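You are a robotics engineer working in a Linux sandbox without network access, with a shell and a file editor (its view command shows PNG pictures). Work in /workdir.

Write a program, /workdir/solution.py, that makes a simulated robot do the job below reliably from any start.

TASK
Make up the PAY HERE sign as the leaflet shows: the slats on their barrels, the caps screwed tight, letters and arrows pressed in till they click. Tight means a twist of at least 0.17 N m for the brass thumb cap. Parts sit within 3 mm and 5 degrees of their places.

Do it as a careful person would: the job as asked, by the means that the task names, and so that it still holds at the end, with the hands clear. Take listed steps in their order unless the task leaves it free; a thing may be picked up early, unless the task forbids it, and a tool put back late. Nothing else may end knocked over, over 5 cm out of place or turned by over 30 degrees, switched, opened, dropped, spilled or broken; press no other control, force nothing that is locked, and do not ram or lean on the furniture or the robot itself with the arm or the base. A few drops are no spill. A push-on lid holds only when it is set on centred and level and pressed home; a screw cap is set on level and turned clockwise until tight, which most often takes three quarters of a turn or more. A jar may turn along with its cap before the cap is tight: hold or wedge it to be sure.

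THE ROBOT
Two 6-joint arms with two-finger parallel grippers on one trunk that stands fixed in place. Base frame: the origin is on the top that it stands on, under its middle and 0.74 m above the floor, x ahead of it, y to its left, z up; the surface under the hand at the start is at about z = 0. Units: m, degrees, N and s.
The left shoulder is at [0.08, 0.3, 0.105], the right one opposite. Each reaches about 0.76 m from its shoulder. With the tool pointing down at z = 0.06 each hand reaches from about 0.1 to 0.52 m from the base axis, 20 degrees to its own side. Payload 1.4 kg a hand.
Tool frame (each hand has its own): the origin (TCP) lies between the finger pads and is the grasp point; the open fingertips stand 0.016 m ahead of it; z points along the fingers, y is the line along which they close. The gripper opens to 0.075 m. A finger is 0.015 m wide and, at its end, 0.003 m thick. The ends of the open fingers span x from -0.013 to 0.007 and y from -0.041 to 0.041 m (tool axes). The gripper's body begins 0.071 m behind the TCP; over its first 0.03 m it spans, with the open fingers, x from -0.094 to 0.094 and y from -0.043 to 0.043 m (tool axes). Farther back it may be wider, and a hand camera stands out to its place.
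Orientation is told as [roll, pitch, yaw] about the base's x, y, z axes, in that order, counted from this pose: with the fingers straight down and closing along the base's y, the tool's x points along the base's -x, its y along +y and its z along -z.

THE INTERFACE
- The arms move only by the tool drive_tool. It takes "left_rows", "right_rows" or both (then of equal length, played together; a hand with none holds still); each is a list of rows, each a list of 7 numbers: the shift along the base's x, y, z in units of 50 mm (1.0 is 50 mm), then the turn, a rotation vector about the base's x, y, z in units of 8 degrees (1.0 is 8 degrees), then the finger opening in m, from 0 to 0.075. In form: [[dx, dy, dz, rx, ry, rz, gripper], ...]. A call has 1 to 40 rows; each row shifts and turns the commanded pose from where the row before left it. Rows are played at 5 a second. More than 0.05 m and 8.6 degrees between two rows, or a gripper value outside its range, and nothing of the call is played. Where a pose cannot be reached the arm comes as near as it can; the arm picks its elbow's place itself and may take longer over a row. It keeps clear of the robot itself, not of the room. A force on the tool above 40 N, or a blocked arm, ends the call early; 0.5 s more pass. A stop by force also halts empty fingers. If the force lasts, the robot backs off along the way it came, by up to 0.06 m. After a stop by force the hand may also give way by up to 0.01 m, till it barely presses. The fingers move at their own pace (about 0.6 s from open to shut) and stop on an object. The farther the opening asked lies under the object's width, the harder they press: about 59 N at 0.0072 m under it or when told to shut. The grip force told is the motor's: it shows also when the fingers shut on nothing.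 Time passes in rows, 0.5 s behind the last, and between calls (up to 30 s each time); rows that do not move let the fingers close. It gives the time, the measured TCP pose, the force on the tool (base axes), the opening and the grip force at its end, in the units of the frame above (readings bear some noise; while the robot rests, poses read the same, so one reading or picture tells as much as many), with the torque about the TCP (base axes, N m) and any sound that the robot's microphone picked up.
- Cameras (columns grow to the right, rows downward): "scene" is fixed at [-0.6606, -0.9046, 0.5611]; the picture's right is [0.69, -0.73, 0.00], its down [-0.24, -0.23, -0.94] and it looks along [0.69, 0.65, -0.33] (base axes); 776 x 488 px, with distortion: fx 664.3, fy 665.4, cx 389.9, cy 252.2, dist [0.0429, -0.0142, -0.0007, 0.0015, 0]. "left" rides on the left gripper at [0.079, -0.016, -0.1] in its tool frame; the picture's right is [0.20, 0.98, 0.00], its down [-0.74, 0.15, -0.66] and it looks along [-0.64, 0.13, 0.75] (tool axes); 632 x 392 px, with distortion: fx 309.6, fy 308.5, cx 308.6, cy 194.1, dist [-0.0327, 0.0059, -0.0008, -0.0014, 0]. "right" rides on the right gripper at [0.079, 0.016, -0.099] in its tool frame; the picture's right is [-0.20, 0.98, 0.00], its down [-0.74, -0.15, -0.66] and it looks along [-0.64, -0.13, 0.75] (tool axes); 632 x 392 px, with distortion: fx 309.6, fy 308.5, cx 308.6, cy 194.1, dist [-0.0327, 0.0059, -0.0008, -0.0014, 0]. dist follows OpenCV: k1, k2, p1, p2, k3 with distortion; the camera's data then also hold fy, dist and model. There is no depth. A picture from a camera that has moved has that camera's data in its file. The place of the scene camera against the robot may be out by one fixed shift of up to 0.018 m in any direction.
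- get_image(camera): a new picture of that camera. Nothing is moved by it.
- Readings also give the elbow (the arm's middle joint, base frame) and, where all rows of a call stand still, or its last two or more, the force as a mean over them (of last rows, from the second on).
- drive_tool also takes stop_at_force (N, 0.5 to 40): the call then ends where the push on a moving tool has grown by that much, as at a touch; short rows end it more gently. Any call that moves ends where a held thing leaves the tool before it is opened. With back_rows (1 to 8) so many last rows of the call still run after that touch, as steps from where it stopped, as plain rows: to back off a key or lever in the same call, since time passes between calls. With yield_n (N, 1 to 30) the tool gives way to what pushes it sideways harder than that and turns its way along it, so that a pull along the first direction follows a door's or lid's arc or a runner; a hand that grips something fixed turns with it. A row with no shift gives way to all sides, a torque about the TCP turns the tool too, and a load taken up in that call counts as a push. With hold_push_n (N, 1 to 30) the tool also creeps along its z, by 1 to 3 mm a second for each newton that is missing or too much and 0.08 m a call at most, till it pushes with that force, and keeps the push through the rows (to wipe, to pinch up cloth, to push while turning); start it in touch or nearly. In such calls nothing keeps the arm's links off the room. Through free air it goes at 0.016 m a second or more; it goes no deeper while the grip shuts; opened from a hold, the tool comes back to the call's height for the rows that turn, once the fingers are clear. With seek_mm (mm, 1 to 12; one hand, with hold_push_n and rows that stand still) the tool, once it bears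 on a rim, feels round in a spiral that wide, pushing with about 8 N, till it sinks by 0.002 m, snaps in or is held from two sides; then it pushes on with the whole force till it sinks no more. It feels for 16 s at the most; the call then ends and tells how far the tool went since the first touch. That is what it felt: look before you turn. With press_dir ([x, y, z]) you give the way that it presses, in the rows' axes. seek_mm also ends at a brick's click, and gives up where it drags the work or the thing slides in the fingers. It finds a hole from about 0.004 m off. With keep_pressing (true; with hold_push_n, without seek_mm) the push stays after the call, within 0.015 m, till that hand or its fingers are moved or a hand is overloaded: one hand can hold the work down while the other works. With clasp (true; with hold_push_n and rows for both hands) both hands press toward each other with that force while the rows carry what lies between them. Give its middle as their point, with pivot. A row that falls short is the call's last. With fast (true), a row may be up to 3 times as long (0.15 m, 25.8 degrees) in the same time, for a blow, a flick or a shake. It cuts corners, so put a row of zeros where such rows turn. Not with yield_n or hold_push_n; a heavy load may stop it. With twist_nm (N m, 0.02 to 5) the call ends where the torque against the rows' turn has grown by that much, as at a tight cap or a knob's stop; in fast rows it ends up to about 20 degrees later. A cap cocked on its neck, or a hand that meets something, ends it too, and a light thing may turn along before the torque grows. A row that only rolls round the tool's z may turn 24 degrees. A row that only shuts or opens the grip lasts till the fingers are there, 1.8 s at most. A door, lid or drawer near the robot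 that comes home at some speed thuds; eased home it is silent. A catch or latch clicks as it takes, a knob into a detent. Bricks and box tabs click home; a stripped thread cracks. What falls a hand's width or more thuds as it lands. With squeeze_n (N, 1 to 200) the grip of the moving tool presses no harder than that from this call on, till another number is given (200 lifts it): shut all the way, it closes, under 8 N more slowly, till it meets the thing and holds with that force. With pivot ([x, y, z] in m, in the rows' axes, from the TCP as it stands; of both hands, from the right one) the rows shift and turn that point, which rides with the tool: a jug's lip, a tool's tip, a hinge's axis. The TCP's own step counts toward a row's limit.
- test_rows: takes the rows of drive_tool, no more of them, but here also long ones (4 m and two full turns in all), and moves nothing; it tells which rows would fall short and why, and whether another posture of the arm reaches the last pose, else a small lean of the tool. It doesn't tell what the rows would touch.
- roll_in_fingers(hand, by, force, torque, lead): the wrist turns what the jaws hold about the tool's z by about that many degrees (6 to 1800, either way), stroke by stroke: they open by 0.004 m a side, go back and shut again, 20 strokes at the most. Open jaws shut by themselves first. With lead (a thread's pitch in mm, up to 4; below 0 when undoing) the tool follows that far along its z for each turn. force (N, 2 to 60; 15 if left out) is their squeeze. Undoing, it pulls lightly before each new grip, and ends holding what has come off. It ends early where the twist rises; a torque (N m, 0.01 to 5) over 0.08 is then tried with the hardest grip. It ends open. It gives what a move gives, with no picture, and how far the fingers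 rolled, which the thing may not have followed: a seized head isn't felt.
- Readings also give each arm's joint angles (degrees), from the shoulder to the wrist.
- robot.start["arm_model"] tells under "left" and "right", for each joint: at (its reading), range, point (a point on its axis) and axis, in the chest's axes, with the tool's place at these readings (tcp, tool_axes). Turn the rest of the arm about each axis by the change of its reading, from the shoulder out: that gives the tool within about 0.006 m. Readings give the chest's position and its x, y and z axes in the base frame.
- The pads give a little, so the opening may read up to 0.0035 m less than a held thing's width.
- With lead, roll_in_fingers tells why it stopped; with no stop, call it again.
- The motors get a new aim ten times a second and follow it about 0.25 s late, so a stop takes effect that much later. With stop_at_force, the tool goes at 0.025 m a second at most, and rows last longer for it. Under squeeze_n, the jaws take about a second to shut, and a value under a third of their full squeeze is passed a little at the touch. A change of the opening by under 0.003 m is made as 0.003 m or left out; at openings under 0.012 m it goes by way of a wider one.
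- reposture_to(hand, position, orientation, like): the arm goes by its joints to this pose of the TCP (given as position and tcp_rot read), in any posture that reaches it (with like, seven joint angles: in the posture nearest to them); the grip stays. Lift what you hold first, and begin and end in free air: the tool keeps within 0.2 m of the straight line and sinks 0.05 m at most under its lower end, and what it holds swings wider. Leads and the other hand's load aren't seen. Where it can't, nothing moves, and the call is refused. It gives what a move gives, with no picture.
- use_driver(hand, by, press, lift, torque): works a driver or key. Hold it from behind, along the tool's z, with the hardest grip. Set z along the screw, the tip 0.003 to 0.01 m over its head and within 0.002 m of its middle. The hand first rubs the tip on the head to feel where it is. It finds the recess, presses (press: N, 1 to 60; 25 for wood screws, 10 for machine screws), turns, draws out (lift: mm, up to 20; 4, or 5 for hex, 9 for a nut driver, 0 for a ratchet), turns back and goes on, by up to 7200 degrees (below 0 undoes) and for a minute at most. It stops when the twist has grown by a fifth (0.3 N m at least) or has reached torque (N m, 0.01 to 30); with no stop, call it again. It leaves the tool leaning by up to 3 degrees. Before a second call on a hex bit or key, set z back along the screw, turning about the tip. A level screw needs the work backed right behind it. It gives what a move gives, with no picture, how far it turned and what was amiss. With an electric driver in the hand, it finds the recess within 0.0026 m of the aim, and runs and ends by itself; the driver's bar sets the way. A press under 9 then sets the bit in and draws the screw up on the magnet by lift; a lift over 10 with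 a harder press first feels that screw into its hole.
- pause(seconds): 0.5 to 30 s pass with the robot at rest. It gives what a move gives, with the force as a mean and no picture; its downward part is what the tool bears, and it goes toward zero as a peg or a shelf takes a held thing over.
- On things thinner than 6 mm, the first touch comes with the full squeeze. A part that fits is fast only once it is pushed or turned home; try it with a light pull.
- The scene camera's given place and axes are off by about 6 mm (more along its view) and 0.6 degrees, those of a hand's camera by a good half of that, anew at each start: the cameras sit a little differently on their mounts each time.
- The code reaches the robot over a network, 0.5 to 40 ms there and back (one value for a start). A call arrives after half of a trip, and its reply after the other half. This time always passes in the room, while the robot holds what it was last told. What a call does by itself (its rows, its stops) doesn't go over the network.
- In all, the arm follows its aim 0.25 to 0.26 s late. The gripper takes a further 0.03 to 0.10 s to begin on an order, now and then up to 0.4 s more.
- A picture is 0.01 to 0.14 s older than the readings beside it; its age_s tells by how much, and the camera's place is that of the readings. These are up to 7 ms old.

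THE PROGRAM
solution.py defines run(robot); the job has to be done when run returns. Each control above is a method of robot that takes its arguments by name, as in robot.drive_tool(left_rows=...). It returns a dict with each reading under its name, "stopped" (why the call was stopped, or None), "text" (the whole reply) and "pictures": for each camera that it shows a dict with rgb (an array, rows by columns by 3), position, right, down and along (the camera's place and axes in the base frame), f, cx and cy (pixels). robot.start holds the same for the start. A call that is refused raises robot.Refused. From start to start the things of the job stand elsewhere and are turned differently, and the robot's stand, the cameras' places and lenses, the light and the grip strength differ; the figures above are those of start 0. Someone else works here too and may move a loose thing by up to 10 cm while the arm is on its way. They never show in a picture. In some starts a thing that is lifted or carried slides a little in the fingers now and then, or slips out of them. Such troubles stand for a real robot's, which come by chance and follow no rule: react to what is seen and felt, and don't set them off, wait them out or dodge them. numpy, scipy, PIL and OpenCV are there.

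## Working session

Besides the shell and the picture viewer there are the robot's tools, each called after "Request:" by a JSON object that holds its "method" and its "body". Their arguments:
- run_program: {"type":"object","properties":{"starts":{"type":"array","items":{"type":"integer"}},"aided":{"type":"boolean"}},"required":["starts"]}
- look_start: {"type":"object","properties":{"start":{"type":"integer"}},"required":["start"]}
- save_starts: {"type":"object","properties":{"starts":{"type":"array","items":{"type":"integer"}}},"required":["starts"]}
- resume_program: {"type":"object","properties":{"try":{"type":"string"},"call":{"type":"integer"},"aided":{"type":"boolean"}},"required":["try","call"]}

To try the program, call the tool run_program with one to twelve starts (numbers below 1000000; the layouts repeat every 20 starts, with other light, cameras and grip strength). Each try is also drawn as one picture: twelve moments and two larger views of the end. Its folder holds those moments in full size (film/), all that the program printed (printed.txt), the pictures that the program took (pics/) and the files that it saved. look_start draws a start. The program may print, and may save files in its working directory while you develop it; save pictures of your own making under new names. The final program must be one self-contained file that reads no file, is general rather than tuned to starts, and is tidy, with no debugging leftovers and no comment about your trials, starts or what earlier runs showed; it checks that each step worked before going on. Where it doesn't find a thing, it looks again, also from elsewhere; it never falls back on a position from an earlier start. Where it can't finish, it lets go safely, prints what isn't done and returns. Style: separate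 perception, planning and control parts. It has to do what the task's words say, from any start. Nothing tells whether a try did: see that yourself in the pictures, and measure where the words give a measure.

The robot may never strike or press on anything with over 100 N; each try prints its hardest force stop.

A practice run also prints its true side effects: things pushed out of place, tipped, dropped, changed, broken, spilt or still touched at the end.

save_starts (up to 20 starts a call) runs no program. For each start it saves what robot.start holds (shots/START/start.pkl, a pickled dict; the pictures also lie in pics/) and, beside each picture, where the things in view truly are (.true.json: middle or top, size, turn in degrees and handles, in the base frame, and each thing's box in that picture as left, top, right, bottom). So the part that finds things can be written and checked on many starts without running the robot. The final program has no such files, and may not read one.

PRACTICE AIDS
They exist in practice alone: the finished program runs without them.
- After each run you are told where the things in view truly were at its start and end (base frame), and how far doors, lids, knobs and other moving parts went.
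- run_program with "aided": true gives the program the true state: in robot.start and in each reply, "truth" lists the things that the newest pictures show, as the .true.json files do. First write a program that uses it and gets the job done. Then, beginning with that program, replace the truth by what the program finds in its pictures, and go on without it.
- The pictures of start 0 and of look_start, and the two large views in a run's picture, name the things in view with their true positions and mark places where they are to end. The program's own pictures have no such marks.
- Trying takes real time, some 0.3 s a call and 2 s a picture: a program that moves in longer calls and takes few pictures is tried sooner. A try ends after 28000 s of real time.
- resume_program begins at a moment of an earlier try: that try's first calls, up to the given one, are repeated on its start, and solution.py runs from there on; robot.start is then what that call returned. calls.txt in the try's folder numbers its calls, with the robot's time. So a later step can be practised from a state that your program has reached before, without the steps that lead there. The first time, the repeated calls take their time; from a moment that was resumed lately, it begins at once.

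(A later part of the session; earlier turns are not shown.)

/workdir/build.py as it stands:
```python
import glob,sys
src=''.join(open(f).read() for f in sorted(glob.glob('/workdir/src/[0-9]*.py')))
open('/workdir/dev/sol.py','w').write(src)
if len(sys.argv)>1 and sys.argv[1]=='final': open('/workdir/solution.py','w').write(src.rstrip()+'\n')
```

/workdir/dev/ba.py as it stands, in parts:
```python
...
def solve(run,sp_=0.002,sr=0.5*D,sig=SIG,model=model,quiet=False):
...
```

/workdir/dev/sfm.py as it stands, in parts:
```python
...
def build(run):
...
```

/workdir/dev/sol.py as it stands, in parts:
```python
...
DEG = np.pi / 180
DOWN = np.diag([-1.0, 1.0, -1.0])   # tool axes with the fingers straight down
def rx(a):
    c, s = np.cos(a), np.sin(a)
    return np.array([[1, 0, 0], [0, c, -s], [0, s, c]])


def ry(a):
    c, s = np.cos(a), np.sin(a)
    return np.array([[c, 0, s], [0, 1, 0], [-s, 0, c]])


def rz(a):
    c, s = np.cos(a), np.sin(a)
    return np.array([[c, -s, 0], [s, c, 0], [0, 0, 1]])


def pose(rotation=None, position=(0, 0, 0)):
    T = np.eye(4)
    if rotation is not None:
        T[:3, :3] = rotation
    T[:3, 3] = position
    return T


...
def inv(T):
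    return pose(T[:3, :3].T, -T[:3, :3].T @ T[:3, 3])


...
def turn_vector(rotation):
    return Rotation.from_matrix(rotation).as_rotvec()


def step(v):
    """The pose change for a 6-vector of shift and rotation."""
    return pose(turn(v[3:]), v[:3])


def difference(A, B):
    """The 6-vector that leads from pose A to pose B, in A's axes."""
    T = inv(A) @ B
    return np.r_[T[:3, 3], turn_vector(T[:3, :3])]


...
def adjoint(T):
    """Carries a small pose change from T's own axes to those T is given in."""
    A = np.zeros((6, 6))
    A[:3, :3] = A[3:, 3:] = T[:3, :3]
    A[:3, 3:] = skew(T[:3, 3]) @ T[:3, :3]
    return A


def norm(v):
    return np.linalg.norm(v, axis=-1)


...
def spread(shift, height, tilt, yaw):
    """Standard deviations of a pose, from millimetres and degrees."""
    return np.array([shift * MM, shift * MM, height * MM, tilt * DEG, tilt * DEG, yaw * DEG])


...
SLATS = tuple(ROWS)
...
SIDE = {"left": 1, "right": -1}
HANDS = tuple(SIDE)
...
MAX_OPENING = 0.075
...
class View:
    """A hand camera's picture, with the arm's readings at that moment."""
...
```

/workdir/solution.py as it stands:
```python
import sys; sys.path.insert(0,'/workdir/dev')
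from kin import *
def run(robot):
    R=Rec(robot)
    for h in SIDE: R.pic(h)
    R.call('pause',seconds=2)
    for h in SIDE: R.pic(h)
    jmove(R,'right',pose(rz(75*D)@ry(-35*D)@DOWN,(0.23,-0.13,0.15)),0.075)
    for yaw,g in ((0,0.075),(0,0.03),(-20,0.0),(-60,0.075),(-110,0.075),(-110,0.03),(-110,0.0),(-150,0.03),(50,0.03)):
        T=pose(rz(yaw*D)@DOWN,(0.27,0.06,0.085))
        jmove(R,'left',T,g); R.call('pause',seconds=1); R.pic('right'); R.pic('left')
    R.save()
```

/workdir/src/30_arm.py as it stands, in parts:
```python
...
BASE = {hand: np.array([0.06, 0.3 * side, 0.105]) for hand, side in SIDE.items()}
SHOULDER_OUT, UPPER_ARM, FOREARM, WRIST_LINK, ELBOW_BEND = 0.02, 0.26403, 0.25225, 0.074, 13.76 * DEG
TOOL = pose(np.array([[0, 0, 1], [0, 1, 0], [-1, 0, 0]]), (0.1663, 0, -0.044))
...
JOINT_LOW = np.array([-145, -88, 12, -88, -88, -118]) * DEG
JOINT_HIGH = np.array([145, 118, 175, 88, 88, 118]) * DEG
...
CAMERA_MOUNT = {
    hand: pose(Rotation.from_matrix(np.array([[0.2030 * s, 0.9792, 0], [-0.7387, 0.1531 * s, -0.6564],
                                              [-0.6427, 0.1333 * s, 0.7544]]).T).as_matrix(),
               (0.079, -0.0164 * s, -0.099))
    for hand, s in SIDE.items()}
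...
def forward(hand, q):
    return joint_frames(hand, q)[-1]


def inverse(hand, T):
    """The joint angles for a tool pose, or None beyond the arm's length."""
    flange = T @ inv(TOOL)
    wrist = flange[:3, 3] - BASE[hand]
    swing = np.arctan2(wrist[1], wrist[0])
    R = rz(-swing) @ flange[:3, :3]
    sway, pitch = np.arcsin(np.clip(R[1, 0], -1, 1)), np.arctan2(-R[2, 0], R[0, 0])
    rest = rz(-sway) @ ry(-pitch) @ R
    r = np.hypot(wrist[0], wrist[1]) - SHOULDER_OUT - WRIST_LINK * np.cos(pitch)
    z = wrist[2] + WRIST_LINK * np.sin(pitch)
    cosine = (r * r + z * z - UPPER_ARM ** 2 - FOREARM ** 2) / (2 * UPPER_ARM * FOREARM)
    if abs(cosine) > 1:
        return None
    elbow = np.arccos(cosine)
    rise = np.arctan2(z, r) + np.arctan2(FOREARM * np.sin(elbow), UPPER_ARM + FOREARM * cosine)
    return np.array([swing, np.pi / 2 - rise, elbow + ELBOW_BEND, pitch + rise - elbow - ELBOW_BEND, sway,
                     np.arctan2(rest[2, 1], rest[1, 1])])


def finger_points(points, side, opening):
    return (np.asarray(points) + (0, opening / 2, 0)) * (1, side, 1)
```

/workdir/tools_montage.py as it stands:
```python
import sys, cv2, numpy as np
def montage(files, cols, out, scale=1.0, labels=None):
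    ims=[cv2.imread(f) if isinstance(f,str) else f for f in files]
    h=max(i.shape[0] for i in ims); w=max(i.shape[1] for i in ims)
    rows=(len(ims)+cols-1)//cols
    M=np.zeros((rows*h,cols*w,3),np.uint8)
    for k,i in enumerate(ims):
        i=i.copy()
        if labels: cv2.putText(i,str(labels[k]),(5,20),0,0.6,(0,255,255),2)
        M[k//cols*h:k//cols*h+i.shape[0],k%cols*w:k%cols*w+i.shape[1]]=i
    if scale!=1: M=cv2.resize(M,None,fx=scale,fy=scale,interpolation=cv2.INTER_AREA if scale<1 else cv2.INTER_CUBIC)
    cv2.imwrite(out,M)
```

```bash
cd /workdir && python3 - <<'E'
import re
s=open('src/30_arm.py').read()
a=s.index('def inverse'); b=s.index('def finger_points')
s=s[:a]+'''def inverse(hand, T):
    """The joint angles for a tool pose or an array of them; NaN beyond the arm's length."""
    flange = T @ inv(TOOL)
    x, y, z = np.moveaxis(flange[..., :3, 3] - BASE[hand], -1, 0)
    swing = np.arctan2(y, x)
    c, s = np.cos(swing)[..., None], np.sin(swing)[..., None]
    out, across = c * flange[..., 0, :3] + s * flange[..., 1, :3], c * flange[..., 1, :3] - s * flange[..., 0, :3]
    sway = np.arcsin(np.clip(across[..., 0], -1, 1))
    pitch = np.arctan2(-flange[..., 2, 0], out[..., 0])
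    roll = np.arctan2(-across[..., 2], across[..., 1])
    r, z = np.hypot(x, y) - SHOULDER_OUT - WRIST_LINK * np.cos(pitch), z + WRIST_LINK * np.sin(pitch)
    cosine = (r * r + z * z - UPPER_ARM ** 2 - FOREARM ** 2) / (2 * UPPER_ARM * FOREARM)
    elbow = np.arccos(np.where(np.abs(cosine) <= 1, cosine, np.nan))
    rise = np.arctan2(z, r) + np.arctan2(FOREARM * np.sin(elbow), UPPER_ARM + FOREARM * cosine)
    return np.stack([swing, np.pi / 2 - rise, elbow + ELBOW_BEND, pitch + rise - elbow - ELBOW_BEND, sway, roll], -1)


'''+s[b:]
open('src/30_arm.py','w').write(s)
E
python3 build.py; cd dev; python3 - <<'E'
from sol import *
rng=np.random.default_rng(0)
Q=rng.uniform(JOINT_LOW*0.8,JOINT_HIGH*0.8,(200,6)); Q[:,2]=rng.uniform(30,150,200)*DEG; Q[:,1]=rng.uniform(0,60,200)*DEG
T=np.array([forward('left',q) for q in Q]); e=abs(inverse('left',T)-Q).max(1); print(np.sort(e)[[100,150,180,-1]], inverse('left',T[0])-Q[0])
np.set_printoptions(precision=3,suppress=True,linewidth=200)
# top-down camera poses
for h in ('left',):
  for sgn in (1,-1):
    for r in (0.2,0.25,0.3,0.35,0.4):
      for zc in (0.24,0.28,0.32,0.36):
        best=None
        for az in np.arange(0,360,5):
          for off in (0,10,20):
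            R=rz(az*DEG)@ry(-off*DEG)@np.array([[0,1,0],[1,0,0],[0,0,-1.]])
            C=pose(R,(0.06+r,0.3,zc)); Tt=C@inv(CAMERA_MOUNT[h]); q=inverse(h,Tt)
            if np.all(q>JOINT_LOW+4*DEG) and np.all(q<JOINT_HIGH-4*DEG) and q[5]*sgn>0:
                c=off*10+abs(q[5])/DEG
                if best is None or c<best[0]: best=(c,az,off,q/DEG,Tt[:3,3])
        print(sgn,r,zc,best and best[1:])
E
```

```text
[3.33066907e-16 4.99600361e-16 8.88178420e-16 2.44249065e-15] [-1.11022302e-16  0.00000000e+00  0.00000000e+00  0.00000000e+00
  0.00000000e+00  2.22044605e-16]
1 0.2 0.24 (np.int64(275), 0, array([-34.155,   5.807, 119.658,  83.32 ,  30.596,  54.527]), array([0.26 , 0.304, 0.112]))
1 0.2 0.28 (np.int64(250), 0, array([-41.117, -11.905, 125.528,  83.784,  37.757,  74.601]), array([0.261, 0.304, 0.152]))
1 0.2 0.32 (np.int64(225), 0, array([-43.326, -31.825, 127.8  ,  82.572,  41.005, 103.929]), array([0.263, 0.303, 0.192]))
1 0.2 0.36 None
1 0.25 0.24 (np.int64(275), 0, array([-28.565,  13.773, 109.733,  82.186,  33.157,  60.379]), array([0.31 , 0.304, 0.112]))
1 0.25 0.28 (np.int64(260), 0, array([-31.639,   2.261, 112.661,  82.869,  37.599,  73.973]), array([0.311, 0.304, 0.152]))
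1 0.25 0.32 (np.int64(245), 0, array([-33.336,  -9.368, 113.71 ,  82.851,  40.501,  90.719]), array([0.312, 0.304, 0.192]))
1 0.25 0.36 (np.int64(230), 0, array([-32.775, -20.199, 112.457,  81.5  ,  40.632, 111.249]), array([0.313, 0.303, 0.232]))
1 0.3 0.24 (np.int64(275), 0, array([-24.447,  22.309,  97.964,  82.887,  34.861,  64.902]), array([0.36 , 0.304, 0.112]))
1 0.3 0.28 (np.int64(260), 0, array([-26.606,  10.551, 103.075,  80.34 ,  38.977,  80.141]), array([0.361, 0.304, 0.152]))
1 0.3 0.32 (np.int64(250), 0, array([-27.294,   2.425, 102.633,  81.249,  40.623,  92.082]), array([0.361, 0.304, 0.192]))
1 0.3 0.36 (np.int64(240), 0, array([-27.159,  -4.723, 100.432,  81.824,  40.965, 105.474]), array([0.362, 0.304, 0.232]))
1 0.35 0.24 (np.int64(270), 0, array([-21.962,  28.282,  88.681,  81.065,  37.499,  73.585]), array([0.41 , 0.304, 0.112]))
1 0.35 0.28 (np.int64(260), 0, array([-22.879,  19.532,  91.438,  80.008,  39.783,  84.85 ]), array([0.411, 0.304, 0.152]))
1 0.35 0.32 (np.int64(255), 0, array([-23.12 ,  15.216,  87.816,  83.976,  40.528,  91.002]), array([0.411, 0.304, 0.192]))
1 0.35 0.36 (np.int64(245), 0, array([-23.074,   8.012,  87.303,  83.013,  40.998, 104.263]), array([0.412, 0.304, 0.232]))
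1 0.4 0.24 (np.int64(265), 0, array([-19.767,  34.601,  78.411,  79.495,  39.399,  82.452]), array([0.46 , 0.304, 0.112]))
1 0.4 0.28 (np.int64(260), 0, array([-20.029,  29.525,  76.972,  82.121,  40.268,  88.518]), array([0.461, 0.304, 0.152]))
1 0.4 0.32 (np.int64(250), 0, array([-20.116,  21.123,  79.855,  79.125,  41.026, 101.557]), array([0.461, 0.304, 0.192]))
1 0.4 0.36 (np.int64(245), 0, array([-19.91 ,  17.985,  74.994,  82.609,  40.83 , 108.445]), array([0.462, 0.304, 0.232]))
-1 0.2 0.24 (np.int64(85), 0, array([ 31.67 ,   8.357, 116.557,  82.542, -31.77 , -33.665]), array([0.26 , 0.296, 0.112]))
-1 0.2 0.28 (np.int64(105), 0, array([ 38.   ,  -5.262, 120.067,  83.97 , -37.174, -48.924]), array([0.261, 0.296, 0.152]))
-1 0.2 0.32 (np.int64(130), 0, array([ 43.174, -23.619, 123.621,  82.754, -40.95 , -74.085]), array([0.263, 0.297, 0.192]))
-1 0.2 0.36 (np.int64(145), 0, array([ 42.998, -33.761, 119.547,  83.956, -39.944, -94.027]), array([0.263, 0.298, 0.232]))
-1 0.25 0.24 (np.int64(85), 0, array([ 26.703,  16.541, 106.014,  82.015, -33.95 , -38.979]), array([0.31 , 0.296, 0.112]))
-1 0.25 0.28 (np.int64(100), 0, array([ 30.254,   5.544, 109.048,  82.168, -38.012, -52.225]), array([0.311, 0.296, 0.152]))
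-1 0.25 0.32 (np.int64(115), 0, array([ 32.713,  -5.649, 110.481,  81.827, -40.577, -68.112]), array([0.312, 0.296, 0.192]))
-1 0.25 0.36 (np.int64(130), 0, array([ 33.411, -16.246, 109.804,  80.738, -40.697, -86.994]), array([0.313, 0.297, 0.232]))
-1 0.3 0.24 (np.int64(85), 0, array([ 23.008,  25.341,  93.491,  83.391, -35.418, -43.104]), array([0.36 , 0.296, 0.112]))
-1 0.3 0.28 (np.int64(100), 0, array([ 25.683,  14.014,  98.779,  80.44 , -39.196, -57.875]), array([0.361, 0.296, 0.152]))
-1 0.3 0.32 (np.int64(110), 0, array([ 26.851,   6.16 ,  98.593,  81.171, -40.671, -69.24 ]), array([0.361, 0.296, 0.192]))
-1 0.3 0.36 (np.int64(120), 0, array([ 27.347,  -0.838,  96.744,  81.785, -40.972, -81.804]), array([0.362, 0.296, 0.232]))
-1 0.35 0.24 (np.int64(90), 0, array([ 20.969,  31.76 ,  83.272,  82.26 , -37.803, -51.358]), array([0.41 , 0.296, 0.112]))
-1 0.35 0.28 (np.int64(100), 0, array([ 22.25 ,  23.263,  86.245,  80.949, -39.901, -62.233]), array([0.411, 0.296, 0.152]))
-1 0.35 0.32 (np.int64(110), 0, array([ 23.023,  15.248,  87.668,  79.709, -40.957, -74.285]), array([0.411, 0.296, 0.192]))
-1 0.35 0.36 (np.int64(115), 0, array([ 23.179,  12.073,  82.491,  83.849, -41.001, -80.703]), array([0.412, 0.296, 0.232]))
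-1 0.4 0.24 (np.int64(95), 0, array([ 19.147,  38.668,  71.748,  81.588, -39.531, -59.814]), array([0.46 , 0.296, 0.112]))
-1 0.4 0.28 (np.int64(105), 0, array([ 19.919,  29.558,  76.779,  77.927, -40.843, -71.781]), array([0.461, 0.296, 0.152]))
-1 0.4 0.32 (np.int64(110), 0, array([ 20.11 ,  25.45 ,  73.735,  80.909, -41.026, -78.143]), array([0.461, 0.296, 0.192]))
-1 0.4 0.36 (np.int64(120), 0, array([ 20.031,  18.059,  75.037,  78.336, -40.277, -91.404]), array([0.462, 0.296, 0.232]))
```

```bash
cd /workdir && cat > src/45_estimator.py <<'E'
# =====================================================================
# Perception: where the hands, the plate and the slats truly are
#
# The readings come from the motors and are off by some degrees. A Kalman
# filter learns each arm's errors from pictures of the plate and the slats.
# =====================================================================

OFFSETS, PLAY, SAG, MOUNT, DRIFT = slice(0, 6), 6, slice(7, 10), slice(10, 16), slice(16, 22)
ARM_SPREAD = np.r_[np.array([1.0, 0.7, 0.8, 2.5, 1.5, 2.2, 0.08, 0.3, 0.3, 0.3]) * DEG,
                   spread(1.8, 3.6, 0.35, 0.35), spread(0.5, 0.5, 0.15, 0.15)]
USUAL_PLAY = 0.12 * DEG
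LANDMARKS = ("plate",) + SLATS


class Estimator:
    def __init__(self):
        size = len(ARM_SPREAD)
        self.errors = {hand: np.zeros(size) for hand in HANDS}
        self.poses = {}
        self.place = {hand: slice(i * size, (i + 1) * size) for i, hand in enumerate(HANDS)}
        self.place.update({name: slice(2 * size + 6 * i, 2 * size + 6 * i + 6) for i, name in enumerate(LANDMARKS)})
        self.P = np.diag(np.r_[ARM_SPREAD, ARM_SPREAD, np.zeros(6 * len(LANDMARKS))] ** 2)
        self.last_q = {}

    @staticmethod
    def _joint_errors(q, lag, errors):
        forearm = np.sin(q[1] + q[2] - ELBOW_BEND)
        load = np.array([np.sin(q[1]), forearm - 1, np.sin(q[1] + q[2] + q[3])])
        return errors[OFFSETS] + np.r_[-(USUAL_PLAY + errors[PLAY]) * lag, errors[SAG] * load, 0, 0]

    def tool(self, hand, q, lag, errors=None):
        """The true pose of the tool at the joint readings q."""
        errors = self.errors[hand] if errors is None else errors
        return forward(hand, q + self._joint_errors(q, lag, errors)) @ step(errors[DRIFT])

    def joints(self, hand, T, lag=0.0):
        """The joint readings at which the tool truly has the pose T, or an array of poses."""
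        q = inverse(hand, T @ inv(step(self.errors[hand][DRIFT])))
        if q.ndim > 1:
            return q - self.errors[hand][OFFSETS]
        return q - self._joint_errors(q - self.errors[hand][OFFSETS], lag, self.errors[hand])

    def mount(self, hand, errors=None):
        return CAMERA_MOUNT[hand] @ step((self.errors[hand] if errors is None else errors)[MOUNT])

    def camera(self, view, errors=None):
        return self.tool(view.hand, view.q, view.lag, errors) @ self.mount(view.hand, errors)

    def refresh(self, view):
        view.camera, view.mount = self.camera(view), self.mount(view.hand)

    def admit(self, view):
        """Takes up a new picture: what the model leaves unexplained fades with the way gone."""
        way = norm(view.q - self.last_q.get(view.hand, view.q))
        self.last_q[view.hand] = view.q
        kept = 0.85 * np.exp(-way / (25 * DEG))
        drift = np.arange(len(self.P))[self.place[view.hand]][DRIFT]
        self.errors[view.hand][DRIFT] *= kept
        self.P[drift] *= kept
        self.P[:, drift] *= kept
        self.P[drift, drift] += (1 - kept ** 2) * ARM_SPREAD[DRIFT] ** 2
        self.refresh(view)

    def put(self, name, T, sigma):
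        """Sets a landmark anew."""
        self.poses[name] = T
        self.P[self.place[name]] = self.P[:, self.place[name]] = 0
        self.loosen(name, sigma)

    def loosen(self, name, sigma):
        self.P[self.place[name], self.place[name]] += np.diag(sigma ** 2)

    def _predict(self, view, name):
        """A landmark's pose in the camera (the fingers', for name None) and its derivative by the state."""
        H = np.zeros((6, len(self.P)))
        arm = H[:, self.place[view.hand]]
        if name is None:
            X = inv(self.mount(view.hand))
            arm[:, MOUNT] = -adjoint(inv(X))
            return X, H
        camera = self.camera(view)
        X = inv(camera) @ self.poses[name]
        for k, nudge in enumerate(np.eye(len(ARM_SPREAD)) * 1e-6):
            D = inv(camera) @ self.camera(view, self.errors[view.hand] + nudge)
            arm[:, k] = np.array([*D[:3, 3], D[2, 1], D[0, 2], D[1, 0]]) / 1e-6
        H = -adjoint(inv(X)) @ H
        H[:, self.place[name]] = np.eye(6)
        return X, H

    def expect(self, view, name):
        """The expected pose in the camera, with its covariance."""
        X, H = self._predict(view, name)
        return X, H @ self.P @ H.T + np.eye(6) * 1e-10

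    def surprise(self, view, name, fit):
        X, covariance = self.expect(view, name)
        miss = fit.weight @ difference(fit.X, X) + fit.misfit
        return float(miss @ np.linalg.solve(fit.weight @ covariance @ fit.weight.T + np.eye(6), miss))

    def observe(self, view, name, fit):
        taken = np.zeros(len(self.P))
        for _ in range(2):
            X, H = self._predict(view, name)
            H = fit.weight @ H
            gain = self.P @ H.T @ np.linalg.inv(H @ self.P @ H.T + np.eye(6))
            change = gain @ (H @ taken - fit.weight @ difference(fit.X, X) - fit.misfit) - taken
            taken += change
            for hand in HANDS:
                self.errors[hand] += change[self.place[hand]]
            for mark in self.poses:
                self.poses[mark] = self.poses[mark] @ step(change[self.place[mark]])
        rest = np.eye(len(self.P)) - gain @ H
        self.P = rest @ self.P @ rest.T + gain @ gain.T
        self.refresh(view)


E
cat > src/70_arms.py <<'E'
# =====================================================================
# Control: moving an arm
# =====================================================================

ROW_SHIFT, ROW_TURN = 0.05, 8 * DEG


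class Arm:
    """One arm. Poses given to it and told by it are true ones, as the estimator has them."""

    def __init__(self, robot, hand, estimator):
        self.robot, self.hand, self.estimator = robot, hand, estimator
        self.lag, self.q = 0.0, None
        self.note(robot.start)
        self.asked_opening = min(self.opening, MAX_OPENING)

    def note(self, reply):
        roll, pitch, yaw = np.array(reply[f"{self.hand}_tcp_rot"]) * DEG
        self.read = pose(rz(yaw) @ ry(pitch) @ rx(roll) @ DOWN, reply[f"{self.hand}_position"])
        self.opening = reply[f"{self.hand}_width"]
        self.force = np.array(reply[f"{self.hand}_ft_force"])
        self.moment = np.array(reply[f"{self.hand}_moment"])
        self.follow(inverse(self.hand, self.read))
        return reply

    def follow(self, q):
        """Keeps track of the side of its play that the base joint is on."""
        if self.q is not None:
            self.lag = float(np.clip(self.lag + (q[0] - self.q[0]) / USUAL_PLAY, -1, 1))
        self.q = q

    @property
    def pose(self):
        return self.estimator.tool(self.hand, self.q, self.lag)

    def picture(self):
        view = View(self.hand, self.robot.get_image(camera=self.hand)["pictures"][self.hand], self.opening, self.lag)
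        self.q = view.q
        return view

    def drive(self, path, opening=None, hold=0, **options):
        """Plays a list of poses, given as they will read."""
        if opening is not None:
            self.asked_opening = float(np.clip(opening, 0, MAX_OPENING))
        rows, last = [], self.read
        for T in path:
            shift, rotation = T[:3, 3] - last[:3, 3], turn_vector(T[:3, :3] @ last[:3, :3].T)
            count = int(max(norm(shift) / ROW_SHIFT, norm(rotation) / ROW_TURN) * 1.02) + 1
            rows += [[*map(float, np.r_[shift / ROW_SHIFT, rotation / ROW_TURN] / count), self.asked_opening]] * count
            last = T
        rows += [[0, 0, 0, 0, 0, 0, self.asked_opening]] * hold
        for first in range(0, len(rows), 40):
            reply = self.note(self.robot.drive_tool(**{f"{self.hand}_rows": rows[first:first + 40]}, **options))
            if reply["stopped"]:
                break
        return reply

    def swing(self, *goals, opening=None, pace=0.04):
        """Goes through joint readings, each leg a straight line in the joints' space."""
        path, start = [], self.q
        for goal in goals:
            probes = [forward(self.hand, q) for q in np.linspace(start, goal, 9)]
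            steps = np.array([difference(a, b) for a, b in zip(probes, probes[1:])])
            count = int(8 * max(norm(steps[:, :3]).max() / pace, norm(steps[:, 3:]).max() / ROW_TURN * 1.05)) + 1
            path += [forward(self.hand, q) for q in np.linspace(start, goal, count + 1)[1:]]
            start = goal
        return self.drive(path, opening, hold=1)


E
cat > dev/tail_rec.py <<'E'

import pickle as _pickle
class _Recorder:
    def __init__(self, robot):
        self._robot, self.start, self.Refused = robot, robot.start, robot.Refused
        self._file = open('rec.pkl', 'wb'); self._count = 0
        self._save('start', {}, robot.start)
    def _save(self, name, kwargs, reply):
        slim = dict(reply)
        slim['pictures'] = {c: {**{k: v for k, v in p.items() if k != 'rgb'},
                                'png': cv2.imencode('.png', np.ascontiguousarray(p['rgb']), [cv2.IMWRITE_PNG_COMPRESSION, 1])[1]}
                            for c, p in (reply.get('pictures') or {}).items()}
        _pickle.dump((name, kwargs, slim), self._file); self._file.flush()
    def __getattr__(self, name):
        def call(**kwargs):
            reply = getattr(self._robot, name)(**kwargs)
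            self._count += 1
            self._save(name, kwargs, reply)
            return reply
        return call
E
cat > dev/rec.py <<'E'
import pickle,cv2,glob,numpy as np
def path(run):
    return sorted(glob.glob(f'/workdir/runs/{run}'))[-1] if '*' in run else f'/workdir/runs/{run}'
def records(run,pictures=True):
    f=open(path(run)+'/rec.pkl','rb')
    while True:
        try: name,kw,reply=pickle.load(f)
        except Exception: return
        if pictures:
            for p in reply['pictures'].values(): p['rgb']=cv2.imdecode(p['png'],1)
        yield name,kw,reply
class Done(BaseException): pass
class Replay:
    class Refused(Exception): pass
    def __init__(s,run):
        s.it=records(run); s.start=next(s.it)[2]; s._count=0
    def __getattr__(s,name):
        def call(**k):
            try: n,kw,r=next(s.it)
            except StopIteration: raise Done('end of record')
            s._count+=1
            if n!=name or k.get('camera')!=kw.get('camera'): raise Done(f'call {s._count}: {name} but recorded {n}')
            return r
        return call
E
cat > mk.py <<'E'
"""mk.py exp.py : solution.py = built sources + recorder + experiment"""
import sys,subprocess
subprocess.run(['python3','/workdir/build.py'])
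open('/workdir/solution.py','w').write(open('/workdir/dev/sol.py').read()+open('/workdir/dev/tail_rec.py').read()+open(sys.argv[1]).read())
E
cat > dev/exp_survey.py <<'E'

def run(robot):
    robot=_Recorder(robot); est=Estimator()
    arms={h:Arm(robot,h,est) for h in HANDS}
    def mirror(h,q): return np.array(q)*DEG*(np.array([SIDE[h],1,1,1,SIDE[h],SIDE[h]]))
    for h in HANDS: arms[h].swing(mirror(h,(35,-5,115,75,0,0)),opening=0)
    for h in HANDS:
        a=arms[h]
        for q in [(q0,6,99,81,-40,-75) for q0 in (65,35,5,-20,-45)]+[(-40,0,100,78,0,0)]+[(q0,4,101,81,40,85) for q0 in (-70,-45,-20,10,40)]+[(35,-5,115,75,0,0)]:
            r=a.swing(mirror(h,q))
            if r['stopped']: print(h,q,r['stopped'])
            a.picture()
E
python3 mk.py dev/exp_survey.py
```

```text
(no output)
```

Request:
{"method": "run_program", "body": {"starts": [0,1,2,3,4,5,6,7,8,9]}}

```text
start 0: the program ran to its end; ended at 59 s after 50 calls; force stops 0; side effects: none; picture: runs/007_start0/film.png
truly, at the start (base frame, m): brass barrel middle [0.587, -0.324, 0.01], turned 155.0 degrees; brass barrel middle [0.485, -0.378, 0.01], turned -89.0 degrees; brass barrel middle [0.129, -0.099, 0.01], turned -27.0 degrees; brass barrel middle [0.446, -0.152, 0.01], turned -164.0 degrees; oak slat middle [0.377, 0.172, 0.006], turned -4.0 degrees; walnut slat middle [0.312, -0.312, 0.006], turned 4.0 degrees; brass thumb cap middle [0.633, -0.293, 0.007], turned 58.0 degrees; brass thumb cap middle [0.283, -0.411, 0.007], turned 156.0 degrees; brass thumb cap middle [0.238, -0.433, 0.007], turned 83.0 degrees; brass thumb cap middle [0.535, -0.41, 0.007], turned 57.0 degrees; red arrow middle [0.429, 0.457, 0.01], turned 159.0 degrees; y-shaped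 letter middle [0.512, 0.379, 0.009], turned -151.0 degrees; red arrow middle [0.088, 0.039, 0.01], turned -44.0 degrees; h-shaped letter middle [0.47, 0.053, 0.01], turned -80.0 degrees; e-shaped letter middle [0.338, 0.495, 0.01], turned -153.0 degrees; r-shaped letter middle [0.178, 0.351, 0.01], turned 178.0 degrees
truly, at the end (base frame, m): brass barrel middle [0.587, -0.324, 0.01], turned 155.0 degrees; brass barrel middle [0.485, -0.378, 0.01], turned -89.0 degrees; brass barrel middle [0.129, -0.099, 0.01], turned -27.0 degrees; brass barrel middle [0.446, -0.152, 0.01], turned -164.0 degrees; oak slat middle [0.377, 0.172, 0.006], turned -4.0 degrees; walnut slat middle [0.312, -0.312, 0.006], turned 4.0 degrees; brass thumb cap middle [0.633, -0.293, 0.007], turned 58.0 degrees; brass thumb cap middle [0.283, -0.411, 0.007], turned 156.0 degrees; brass thumb cap middle [0.238, -0.433, 0.007], turned 83.0 degrees; brass thumb cap middle [0.535, -0.41, 0.007], turned 57.0 degrees; red arrow middle [0.429, 0.457, 0.01], turned 159.0 degrees; p-shaped letter middle [0.169, 0.491, 0.01], turned -125.0 degrees; y-shaped letter middle [0.512, 0.379, 0.009], turned -151.0 degrees; red arrow middle [0.088, 0.039, 0.01], turned -44.0 degrees; e-shaped letter middle [0.338, 0.495, 0.01], turned -153.0 degrees; r-shaped letter middle [0.178, 0.351, 0.01], turned 178.0 degrees

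start 1: the program ran to its end; ended at 60 s after 50 calls; force stops 0; side effects: none; picture: runs/007_start1/film.png
truly, at the start (base frame, m): brass barrel middle [0.113, -0.059, 0.01], turned 168.0 degrees; brass barrel middle [0.277, -0.19, 0.01], turned -115.0 degrees; brass barrel middle [0.193, -0.24, 0.01], turned 97.0 degrees; brass barrel middle [0.394, -0.251, 0.01], turned -77.0 degrees; oak slat middle [0.366, 0.385, 0.006], turned 2.0 degrees; walnut slat middle [0.362, -0.076, 0.006], turned 1.0 degrees; brass thumb cap middle [0.46, -0.142, 0.007], turned 5.0 degrees; brass thumb cap middle [0.136, -0.119, 0.007], turned -164.0 degrees; brass thumb cap middle [0.444, 0.111, 0.007], turned -130.0 degrees; brass thumb cap middle [0.085, 0.064, 0.007], turned 13.0 degrees; red arrow middle [0.313, 0.678, 0.01], turned -111.0 degrees; p-shaped letter middle [0.534, 0.661, 0.01], turned 67.0 degrees; a-shaped letter middle [0.504, 0.557, 0.009], turned 38.0 degrees; y-shaped letter middle [0.42, 0.466, 0.014], turned -90.0 degrees; red arrow middle [0.167, 0.448, 0.01], turned -124.0 degrees; h-shaped letter middle [0.146, 0.652, 0.01], turned -157.0 degrees
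truly, at the end (base frame, m): brass barrel middle [0.113, -0.059, 0.01], turned 168.0 degrees; brass barrel middle [0.277, -0.19, 0.01], turned -115.0 degrees; brass barrel middle [0.193, -0.24, 0.01], turned 97.0 degrees; oak slat middle [0.366, 0.385, 0.006], turned 2.0 degrees; walnut slat middle [0.362, -0.076, 0.006], turned 1.0 degrees; brass thumb cap middle [0.136, -0.119, 0.007], turned -164.0 degrees; brass thumb cap middle [0.444, 0.111, 0.007], turned -130.0 degrees; brass thumb cap middle [0.085, 0.064, 0.007], turned 13.0 degrees; red arrow middle [0.313, 0.678, 0.01], turned -111.0 degrees; p-shaped letter middle [0.534, 0.661, 0.01], turned 67.0 degrees; a-shaped letter middle [0.504, 0.557, 0.009], turned 38.0 degrees; y-shaped letter middle [0.42, 0.466, 0.014], turned -90.0 degrees; red arrow middle [0.167, 0.448, 0.01], turned -124.0 degrees; h-shaped letter middle [0.146, 0.652, 0.01], turned -157.0 degrees; e-shaped letter middle [0.079, 0.499, 0.01], turned 82.0 degrees; r-shaped letter middle [0.345, 0.585, 0.014], turned -90.0 degrees

start 2: the program ran to its end; ended at 59 s after 50 calls; force stops 0; side effects: none; picture: runs/007_start2/film.png
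truly, at the start (base frame, m): brass barrel middle [0.438, 0.135, 0.01], turned 119.0 degrees; brass barrel middle [0.432, 0.04, 0.01], turned -41.0 degrees; brass barrel middle [0.128, -0.012, 0.01], turned 148.0 degrees; brass barrel middle [0.203, -0.229, 0.01], turned 12.0 degrees; oak slat middle [0.369, 0.386, 0.006], turned 0.0 degrees; walnut slat middle [0.376, -0.108, 0.006], turned -3.0 degrees; brass thumb cap middle [0.463, -0.223, 0.007], turned 18.0 degrees; brass thumb cap middle [0.346, -0.19, 0.007], turned -46.0 degrees; brass thumb cap middle [0.445, -0.31, 0.007], turned 112.0 degrees; brass thumb cap middle [0.195, -0.038, 0.007], turned -26.0 degrees; p-shaped letter middle [0.507, 0.623, 0.01], turned -63.0 degrees; a-shaped letter middle [0.145, 0.641, 0.009], turned -175.0 degrees; red arrow middle [0.44, 0.697, 0.01], turned 170.0 degrees; h-shaped letter middle [0.175, 0.093, 0.01], turned 148.0 degrees; e-shaped letter middle [0.42, 0.526, 0.014], turned -90.0 degrees; r-shaped letter middle [0.076, 0.501, 0.01], turned -62.0 degrees
truly, at the end (base frame, m): brass barrel middle [0.438, 0.135, 0.01], turned 119.0 degrees; brass barrel middle [0.432, 0.04, 0.01], turned -41.0 degrees; brass barrel middle [0.128, -0.012, 0.01], turned 148.0 degrees; brass barrel middle [0.203, -0.229, 0.01], turned 12.0 degrees; oak slat middle [0.369, 0.386, 0.006], turned 0.0 degrees; walnut slat middle [0.376, -0.108, 0.006], turned -3.0 degrees; brass thumb cap middle [0.463, -0.223, 0.007], turned 18.0 degrees; brass thumb cap middle [0.346, -0.19, 0.007], turned -46.0 degrees; brass thumb cap middle [0.445, -0.31, 0.007], turned 112.0 degrees; brass thumb cap middle [0.195, -0.038, 0.007], turned -26.0 degrees; p-shaped letter middle [0.507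, 0.623, 0.01], turned -63.0 degrees; a-shaped letter middle [0.145, 0.641, 0.009], turned -175.0 degrees; y-shaped letter middle [0.377, 0.689, 0.009], turned 95.0 degrees; red arrow middle [0.44, 0.697, 0.01], turned 170.0 degrees; h-shaped letter middle [0.175, 0.093, 0.01], turned 148.0 degrees; e-shaped letter middle [0.42, 0.526, 0.014], turned -90.0 degrees

start 3: the program ran to its end; ended at 60 s after 50 calls; force stops 0; side effects: none; picture: runs/007_start3/film.png
truly, at the start (base frame, m): brass barrel middle [0.424, -0.597, 0.01], turned -21.0 degrees; brass barrel middle [0.436, -0.215, 0.01], turned 102.0 degrees; brass barrel middle [0.454, -0.27, 0.01], turned 92.0 degrees; oak slat middle [0.323, 0.115, 0.006], turned 0.0 degrees; walnut slat middle [0.33, -0.326, 0.006], turned 0.0 degrees; brass thumb cap middle [0.181, -0.411, 0.007], turned -40.0 degrees; brass thumb cap middle [0.428, -0.427, 0.007], turned 112.0 degrees; brass thumb cap middle [0.032, -0.464, 0.007], turned -164.0 degrees; brass thumb cap middle [0.141, -0.273, 0.007], turned 173.0 degrees; red arrow middle [0.127, 0.066, 0.01], turned -5.0 degrees; p-shaped letter middle [0.363, 0.346, 0.014], turned -88.0 degrees; a-shaped letter middle [0.46, 0.234, 0.009], turned -160.0 degrees; y-shaped letter middle [0.334, 0.418, 0.009], turned -160.0 degrees; red arrow middle [0.464, 0.32, 0.01], turned -140.0 degrees; h-shaped letter middle [0.131, 0.215, 0.01], turned 58.0 degrees; e-shaped letter middle [0.475, 0.404, 0.01], turned 139.0 degrees
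truly, at the end (base frame, m): brass barrel middle [0.424, -0.597, 0.01], turned -21.0 degrees; brass barrel middle [0.307, -0.386, 0.01], turned 33.0 degrees; brass barrel middle [0.436, -0.215, 0.01], turned 102.0 degrees; brass barrel middle [0.454, -0.27, 0.01], turned 92.0 degrees; oak slat middle [0.323, 0.115, 0.006], turned 0.0 degrees; walnut slat middle [0.33, -0.326, 0.006], turned 0.0 degrees; brass thumb cap middle [0.181, -0.411, 0.007], turned -40.0 degrees; brass thumb cap middle [0.428, -0.427, 0.007], turned 112.0 degrees; brass thumb cap middle [0.032, -0.464, 0.007], turned -164.0 degrees; brass thumb cap middle [0.141, -0.273, 0.007], turned 173.0 degrees; red arrow middle [0.127, 0.066, 0.01], turned -5.0 degrees; p-shaped letter middle [0.363, 0.346, 0.014], turned -88.0 degrees; a-shaped letter middle [0.46, 0.234, 0.009], turned -160.0 degrees; y-shaped letter middle [0.334, 0.418, 0.009], turned -160.0 degrees; red arrow middle [0.464, 0.32, 0.01], turned -140.0 degrees; h-shaped letter middle [0.131, 0.215, 0.01], turned 58.0 degrees

start 4: the program ran to its end; ended at 59 s after 50 calls; force stops 0; side effects: none; picture: runs/007_start4/film.png
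truly, at the start (base frame, m): brass barrel middle [0.44, -0.314, 0.01], turned -87.0 degrees; brass barrel middle [0.452, -0.012, 0.01], turned -14.0 degrees; brass barrel middle [0.39, -0.209, 0.01], turned 1.0 degrees; brass barrel middle [0.302, -0.142, 0.01], turned 109.0 degrees; oak slat middle [0.328, 0.423, 0.006], turned 0.0 degrees; walnut slat middle [0.241, -0.049, 0.006], turned 174.0 degrees; brass thumb cap middle [0.047, -0.117, 0.007], turned -124.0 degrees; brass thumb cap middle [0.317, -0.301, 0.007], turned -65.0 degrees; brass thumb cap middle [0.424, 0.107, 0.007], turned 80.0 degrees; brass thumb cap middle [0.493, -0.081, 0.007], turned 120.0 degrees; red arrow middle [0.481, 0.615, 0.01], turned -179.0 degrees; p-shaped letter middle [0.392, 0.341, 0.01], turned 15.0 degrees; a-shaped letter middle [0.124, 0.589, 0.009], turned 171.0 degrees; y-shaped letter middle [0.207, 0.72, 0.009], turned -45.0 degrees; red arrow middle [0.554, 0.448, 0.01], turned -172.0 degrees; h-shaped letter middle [0.399, 0.23, 0.01], turned -102.0 degrees
truly, at the end (base frame, m): brass barrel middle [0.44, -0.314, 0.01], turned -87.0 degrees; brass barrel middle [0.452, -0.012, 0.01], turned -14.0 degrees; brass barrel middle [0.39, -0.209, 0.01], turned 1.0 degrees; brass barrel middle [0.302, -0.142, 0.01], turned 109.0 degrees; oak slat middle [0.328, 0.423, 0.006], turned 0.0 degrees; walnut slat middle [0.241, -0.049, 0.006], turned 174.0 degrees; brass thumb cap middle [0.047, -0.117, 0.007], turned -124.0 degrees; brass thumb cap middle [0.317, -0.301, 0.007], turned -65.0 degrees; brass thumb cap middle [0.424, 0.107, 0.007], turned 80.0 degrees; red arrow middle [0.481, 0.615, 0.01], turned -179.0 degrees; p-shaped letter middle [0.392, 0.341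, 0.01], turned 15.0 degrees; a-shaped letter middle [0.124, 0.589, 0.009], turned 171.0 degrees; y-shaped letter middle [0.207, 0.72, 0.009], turned -45.0 degrees; red arrow middle [0.554, 0.448, 0.01], turned -172.0 degrees; h-shaped letter middle [0.399, 0.23, 0.01], turned -102.0 degrees; e-shaped letter middle [0.355, 0.698, 0.01], turned -89.0 degrees

start 5: the program ran to its end; ended at 59 s after 50 calls; force stops 0; side effects: none; picture: runs/007_start5/film.png
truly, at the start (base frame, m): brass barrel middle [0.478, 0.215, 0.01], turned -85.0 degrees; brass barrel middle [0.463, 0.112, 0.01], turned 127.0 degrees; brass barrel middle [0.397, -0.173, 0.01], turned 76.0 degrees; brass barrel middle [0.441, 0.057, 0.01], turned 116.0 degrees; oak slat middle [0.38, 0.376, 0.006], turned 0.0 degrees; walnut slat middle [0.339, -0.078, 0.006], turned 1.0 degrees; brass thumb cap middle [0.159, 0.112, 0.007], turned 63.0 degrees; brass thumb cap middle [0.116, -0.176, 0.007], turned 90.0 degrees; brass thumb cap middle [0.52, -0.181, 0.007], turned -41.0 degrees; brass thumb cap middle [0.494, 0.039, 0.007], turned 92.0 degrees; red arrow middle [0.414, 0.659, 0.01], turned -155.0 degrees; p-shaped letter middle [0.162, 0.564, 0.01], turned -142.0 degrees; a-shaped letter middle [0.27, 0.526, 0.014], turned -90.0 degrees; y-shaped letter middle [0.505, 0.449, 0.009], turned -150.0 degrees; red arrow middle [0.27, 0.586, 0.014], turned -90.0 degrees; h-shaped letter middle [0.458, 0.273, 0.01], turned 4.0 degrees
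truly, at the end (base frame, m): brass barrel middle [0.478, 0.215, 0.01], turned -85.0 degrees; brass barrel middle [0.463, 0.112, 0.01], turned 127.0 degrees; brass barrel middle [0.397, -0.173, 0.01], turned 76.0 degrees; brass barrel middle [0.441, 0.057, 0.01], turned 116.0 degrees; oak slat middle [0.38, 0.376, 0.006], turned 0.0 degrees; walnut slat middle [0.339, -0.078, 0.006], turned 1.0 degrees; brass thumb cap middle [0.159, 0.112, 0.007], turned 63.0 degrees; brass thumb cap middle [0.52, -0.181, 0.007], turned -41.0 degrees; brass thumb cap middle [0.494, 0.039, 0.007], turned 92.0 degrees; red arrow middle [0.414, 0.659, 0.01], turned -155.0 degrees; p-shaped letter middle [0.162, 0.564, 0.01], turned -142.0 degrees; a-shaped letter middle [0.27, 0.526, 0.014], turned -90.0 degrees; y-shaped letter middle [0.505, 0.449, 0.009], turned -150.0 degrees; red arrow middle [0.27, 0.586, 0.014], turned -90.0 degrees; h-shaped letter middle [0.458, 0.273, 0.01], turned 4.0 degrees; e-shaped letter middle [0.5, 0.611, 0.01], turned -31.0 degrees

start 6: the program ran to its end; ended at 60 s after 50 calls; force stops 0; side effects: none; picture: runs/007_start6/film.png
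truly, at the start (base frame, m): brass barrel middle [0.245, -0.358, 0.01], turned 83.0 degrees; brass barrel middle [0.297, -0.353, 0.01], turned 47.0 degrees; brass barrel middle [0.344, -0.499, 0.01], turned -40.0 degrees; brass barrel middle [0.353, -0.422, 0.01], turned -120.0 degrees; oak slat middle [0.38, 0.176, 0.006], turned 0.0 degrees; walnut slat middle [0.275, -0.274, 0.006], turned 178.0 degrees; brass thumb cap middle [0.626, -0.301, 0.007], turned -9.0 degrees; brass thumb cap middle [0.442, -0.367, 0.007], turned -174.0 degrees; brass thumb cap middle [0.294, -0.536, 0.007], turned -106.0 degrees; brass thumb cap middle [0.466, -0.101, 0.007], turned 51.0 degrees; red arrow middle [0.145, 0.257, 0.01], turned -52.0 degrees; p-shaped letter middle [0.534, 0.434, 0.01], turned 5.0 degrees; a-shaped letter middle [0.131, 0.082, 0.009], turned -25.0 degrees; y-shaped letter middle [0.335, 0.45, 0.009], turned 81.0 degrees; red arrow middle [0.186, 0.346, 0.01], turned 112.0 degrees; h-shaped letter middle [0.494, 0.283, 0.01], turned -2.0 degrees
truly, at the end (base frame, m): brass barrel middle [0.245, -0.358, 0.01], turned 83.0 degrees; brass barrel middle [0.297, -0.353, 0.01], turned 47.0 degrees; brass barrel middle [0.344, -0.499, 0.01], turned -40.0 degrees; brass barrel middle [0.353, -0.422, 0.01], turned -120.0 degrees; oak slat middle [0.38, 0.176, 0.006], turned 0.0 degrees; walnut slat middle [0.275, -0.274, 0.006], turned 178.0 degrees; brass thumb cap middle [0.626, -0.301, 0.007], turned -9.0 degrees; brass thumb cap middle [0.442, -0.367, 0.007], turned -174.0 degrees; brass thumb cap middle [0.294, -0.536, 0.007], turned -106.0 degrees; p-shaped letter middle [0.534, 0.434, 0.01], turned 5.0 degrees; y-shaped letter middle [0.335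, 0.45, 0.009], turned 81.0 degrees; red arrow middle [0.186, 0.346, 0.01], turned 112.0 degrees; h-shaped letter middle [0.494, 0.283, 0.01], turned -2.0 degrees; e-shaped letter middle [0.42, 0.326, 0.014], turned -90.0 degrees; r-shaped letter middle [0.24, 0.471, 0.01], turned 146.0 degrees; letter holder middle [0.345, 0.326, 0.006], turned -90.0 degrees

start 7: the program ran to its end; ended at 59 s after 50 calls; force stops 0; side effects: none; picture: runs/007_start7/film.png
truly, at the start (base frame, m): brass barrel middle [0.37, -0.22, 0.01], turned -154.0 degrees; brass barrel middle [0.121, -0.17, 0.01], turned -167.0 degrees; brass barrel middle [0.458, 0.032, 0.01], turned 120.0 degrees; brass barrel middle [0.18, -0.015, 0.01], turned 20.0 degrees; oak slat middle [0.364, 0.384, 0.006], turned -179.0 degrees; walnut slat middle [0.399, -0.065, 0.006], turned -1.0 degrees; brass thumb cap middle [0.344, -0.134, 0.007], turned 145.0 degrees; brass thumb cap middle [0.193, -0.149, 0.007], turned 82.0 degrees; brass thumb cap middle [0.47, -0.198, 0.007], turned 58.0 degrees; brass thumb cap middle [0.354, -0.359, 0.007], turned -83.0 degrees; red arrow middle [0.468, 0.212, 0.01], turned -78.0 degrees; p-shaped letter middle [0.541, 0.578, 0.01], turned 170.0 degrees; y-shaped letter middle [0.42, 0.466, 0.014], turned -90.0 degrees; red arrow middle [0.115, 0.489, 0.01], turned 159.0 degrees; h-shaped letter middle [0.27, 0.466, 0.014], turned -90.0 degrees; e-shaped letter middle [0.488, 0.299, 0.01], turned 108.0 degrees
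truly, at the end (base frame, m): brass barrel middle [0.37, -0.22, 0.01], turned -154.0 degrees; brass barrel middle [0.121, -0.17, 0.01], turned -167.0 degrees; brass barrel middle [0.458, 0.032, 0.01], turned 120.0 degrees; brass barrel middle [0.18, -0.015, 0.01], turned 20.0 degrees; oak slat middle [0.364, 0.384, 0.006], turned -179.0 degrees; walnut slat middle [0.399, -0.065, 0.006], turned -1.0 degrees; brass thumb cap middle [0.344, -0.134, 0.007], turned 145.0 degrees; brass thumb cap middle [0.193, -0.149, 0.007], turned 82.0 degrees; brass thumb cap middle [0.354, -0.359, 0.007], turned -83.0 degrees; p-shaped letter middle [0.541, 0.578, 0.01], turned 170.0 degrees; a-shaped letter middle [0.146, 0.16, 0.009], turned -118.0 degrees; y-shaped letter middle [0.42, 0.466, 0.014], turned -90.0 degrees; red arrow middle [0.115, 0.489, 0.01], turned 159.0 degrees; h-shaped letter middle [0.27, 0.466, 0.014], turned -90.0 degrees; e-shaped letter middle [0.488, 0.299, 0.01], turned 108.0 degrees; r-shaped letter middle [0.292, 0.683, 0.01], turned 143.0 degrees

start 8: the program ran to its end; ended at 60 s after 50 calls; force stops 0; side effects: none; picture: runs/007_start8/film.png
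truly, at the start (base frame, m): brass barrel middle [0.28, -0.354, 0.01], turned -130.0 degrees; brass barrel middle [0.228, -0.339, 0.01], turned 135.0 degrees; brass barrel middle [0.153, -0.095, 0.01], turned 143.0 degrees; oak slat middle [0.38, 0.176, 0.006], turned 0.0 degrees; walnut slat middle [0.355, -0.271, 0.006], turned 3.0 degrees; brass thumb cap middle [0.155, -0.153, 0.007], turned -119.0 degrees; brass thumb cap middle [0.31, -0.564, 0.007], turned 104.0 degrees; brass thumb cap middle [0.361, -0.415, 0.007], turned -18.0 degrees; brass thumb cap middle [0.494, -0.069, 0.007], turned 83.0 degrees; red arrow middle [0.124, 0.029, 0.01], turned -153.0 degrees; p-shaped letter middle [0.448, 0.483, 0.01], turned -95.0 degrees; a-shaped letter middle [0.534, 0.284, 0.009], turned 95.0 degrees; y-shaped letter middle [0.425, 0.287, 0.014], turned -92.0 degrees; red arrow middle [0.136, 0.362, 0.01], turned -178.0 degrees; h-shaped letter middle [0.491, 0.034, 0.01], turned 34.0 degrees; e-shaped letter middle [0.536, 0.433, 0.01], turned 135.0 degrees
truly, at the end (base frame, m): brass barrel middle [0.28, -0.354, 0.01], turned -130.0 degrees; brass barrel middle [0.092, -0.459, 0.01], turned -137.0 degrees; brass barrel middle [0.228, -0.339, 0.01], turned 135.0 degrees; brass barrel middle [0.153, -0.095, 0.01], turned 143.0 degrees; oak slat middle [0.38, 0.176, 0.006], turned 0.0 degrees; walnut slat middle [0.355, -0.271, 0.006], turned 3.0 degrees; brass thumb cap middle [0.155, -0.153, 0.007], turned -119.0 degrees; brass thumb cap middle [0.31, -0.564, 0.007], turned 104.0 degrees; brass thumb cap middle [0.361, -0.415, 0.007], turned -18.0 degrees; brass thumb cap middle [0.494, -0.069, 0.007], turned 83.0 degrees; red arrow middle [0.124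, 0.029, 0.01], turned -153.0 degrees; p-shaped letter middle [0.448, 0.483, 0.01], turned -95.0 degrees; a-shaped letter middle [0.534, 0.284, 0.009], turned 95.0 degrees; y-shaped letter middle [0.425, 0.287, 0.014], turned -92.0 degrees; red arrow middle [0.136, 0.362, 0.01], turned -178.0 degrees; h-shaped letter middle [0.491, 0.034, 0.01], turned 34.0 degrees

start 9: the program ran to its end; ended at 61 s after 50 calls; force stops 0; side effects: none; picture: runs/007_start9/film.png
truly, at the start (base frame, m): brass barrel middle [0.252, -0.267, 0.01], turned 171.0 degrees; brass barrel middle [0.354, -0.293, 0.01], turned 119.0 degrees; brass barrel middle [0.217, -0.131, 0.01], turned -78.0 degrees; oak slat middle [0.33, 0.426, 0.006], turned 0.0 degrees; walnut slat middle [0.32, -0.021, 0.006], turned 1.0 degrees; brass thumb cap middle [0.142, -0.219, 0.007], turned 110.0 degrees; brass thumb cap middle [0.472, -0.15, 0.007], turned -159.0 degrees; brass thumb cap middle [0.386, -0.084, 0.007], turned -78.0 degrees; brass thumb cap middle [0.428, 0.178, 0.007], turned 50.0 degrees; red arrow middle [0.295, 0.516, 0.014], turned -90.0 degrees; p-shaped letter middle [0.484, 0.511, 0.01], turned -107.0 degrees; a-shaped letter middle [0.049, 0.685, 0.009], turned 16.0 degrees; y-shaped letter middle [0.421, 0.286, 0.009], turned 4.0 degrees; red arrow middle [0.13, 0.451, 0.01], turned 150.0 degrees; h-shaped letter middle [0.056, 0.429, 0.01], turned 21.0 degrees; e-shaped letter middle [0.44, 0.668, 0.01], turned -1.0 degrees
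truly, at the end (base frame, m): brass barrel middle [0.285, -0.127, 0.01], turned -62.0 degrees; brass barrel middle [0.252, -0.267, 0.01], turned 171.0 degrees; brass barrel middle [0.354, -0.293, 0.01], turned 119.0 degrees; oak slat middle [0.33, 0.426, 0.006], turned 0.0 degrees; walnut slat middle [0.32, -0.021, 0.006], turned 1.0 degrees; brass thumb cap middle [0.142, -0.219, 0.007], turned 110.0 degrees; brass thumb cap middle [0.472, -0.15, 0.007], turned -159.0 degrees; brass thumb cap middle [0.386, -0.084, 0.007], turned -78.0 degrees; red arrow middle [0.295, 0.516, 0.014], turned -90.0 degrees; p-shaped letter middle [0.484, 0.511, 0.01], turned -107.0 degrees; a-shaped letter middle [0.049, 0.685, 0.009], turned 16.0 degrees; y-shaped letter middle [0.421, 0.286, 0.009], turned 4.0 degrees; red arrow middle [0.13, 0.451, 0.01], turned 150.0 degrees; h-shaped letter middle [0.056, 0.429, 0.01], turned 21.0 degrees; e-shaped letter middle [0.44, 0.668, 0.01], turned -1.0 degrees; r-shaped letter middle [0.303, 0.736, 0.01], turned 35.0 degrees
```

```bash
cd /workdir/dev && cat > show.py <<'E'
import sys,cv2,numpy as np
sys.path.insert(0,'/workdir')
from tools_montage import montage
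from rec import *
def pics(run):
    out=[];last=None
    for i,(n,k,r) in enumerate(records(run)):
        if 'left_position' in r: last=r
        if n=='get_image': out.append((k['camera'],r['pictures'][k['camera']],last,i))
    return out
if __name__=='__main__':
    P=pics(sys.argv[1]); idx=[i for i in eval(sys.argv[2]) if i<len(P)]
    montage([P[i][1]['rgb'][::-1,::-1,::-1] for i in idx],int(sys.argv[3]),'/workdir/tmp/a.png',labels=[f'{i} c{P[i][3]}' for i in idx],scale=float(sys.argv[4]))
E
python3 show.py 007_start0 "range(24)" 4 0.7
```

```text
(no output)
```

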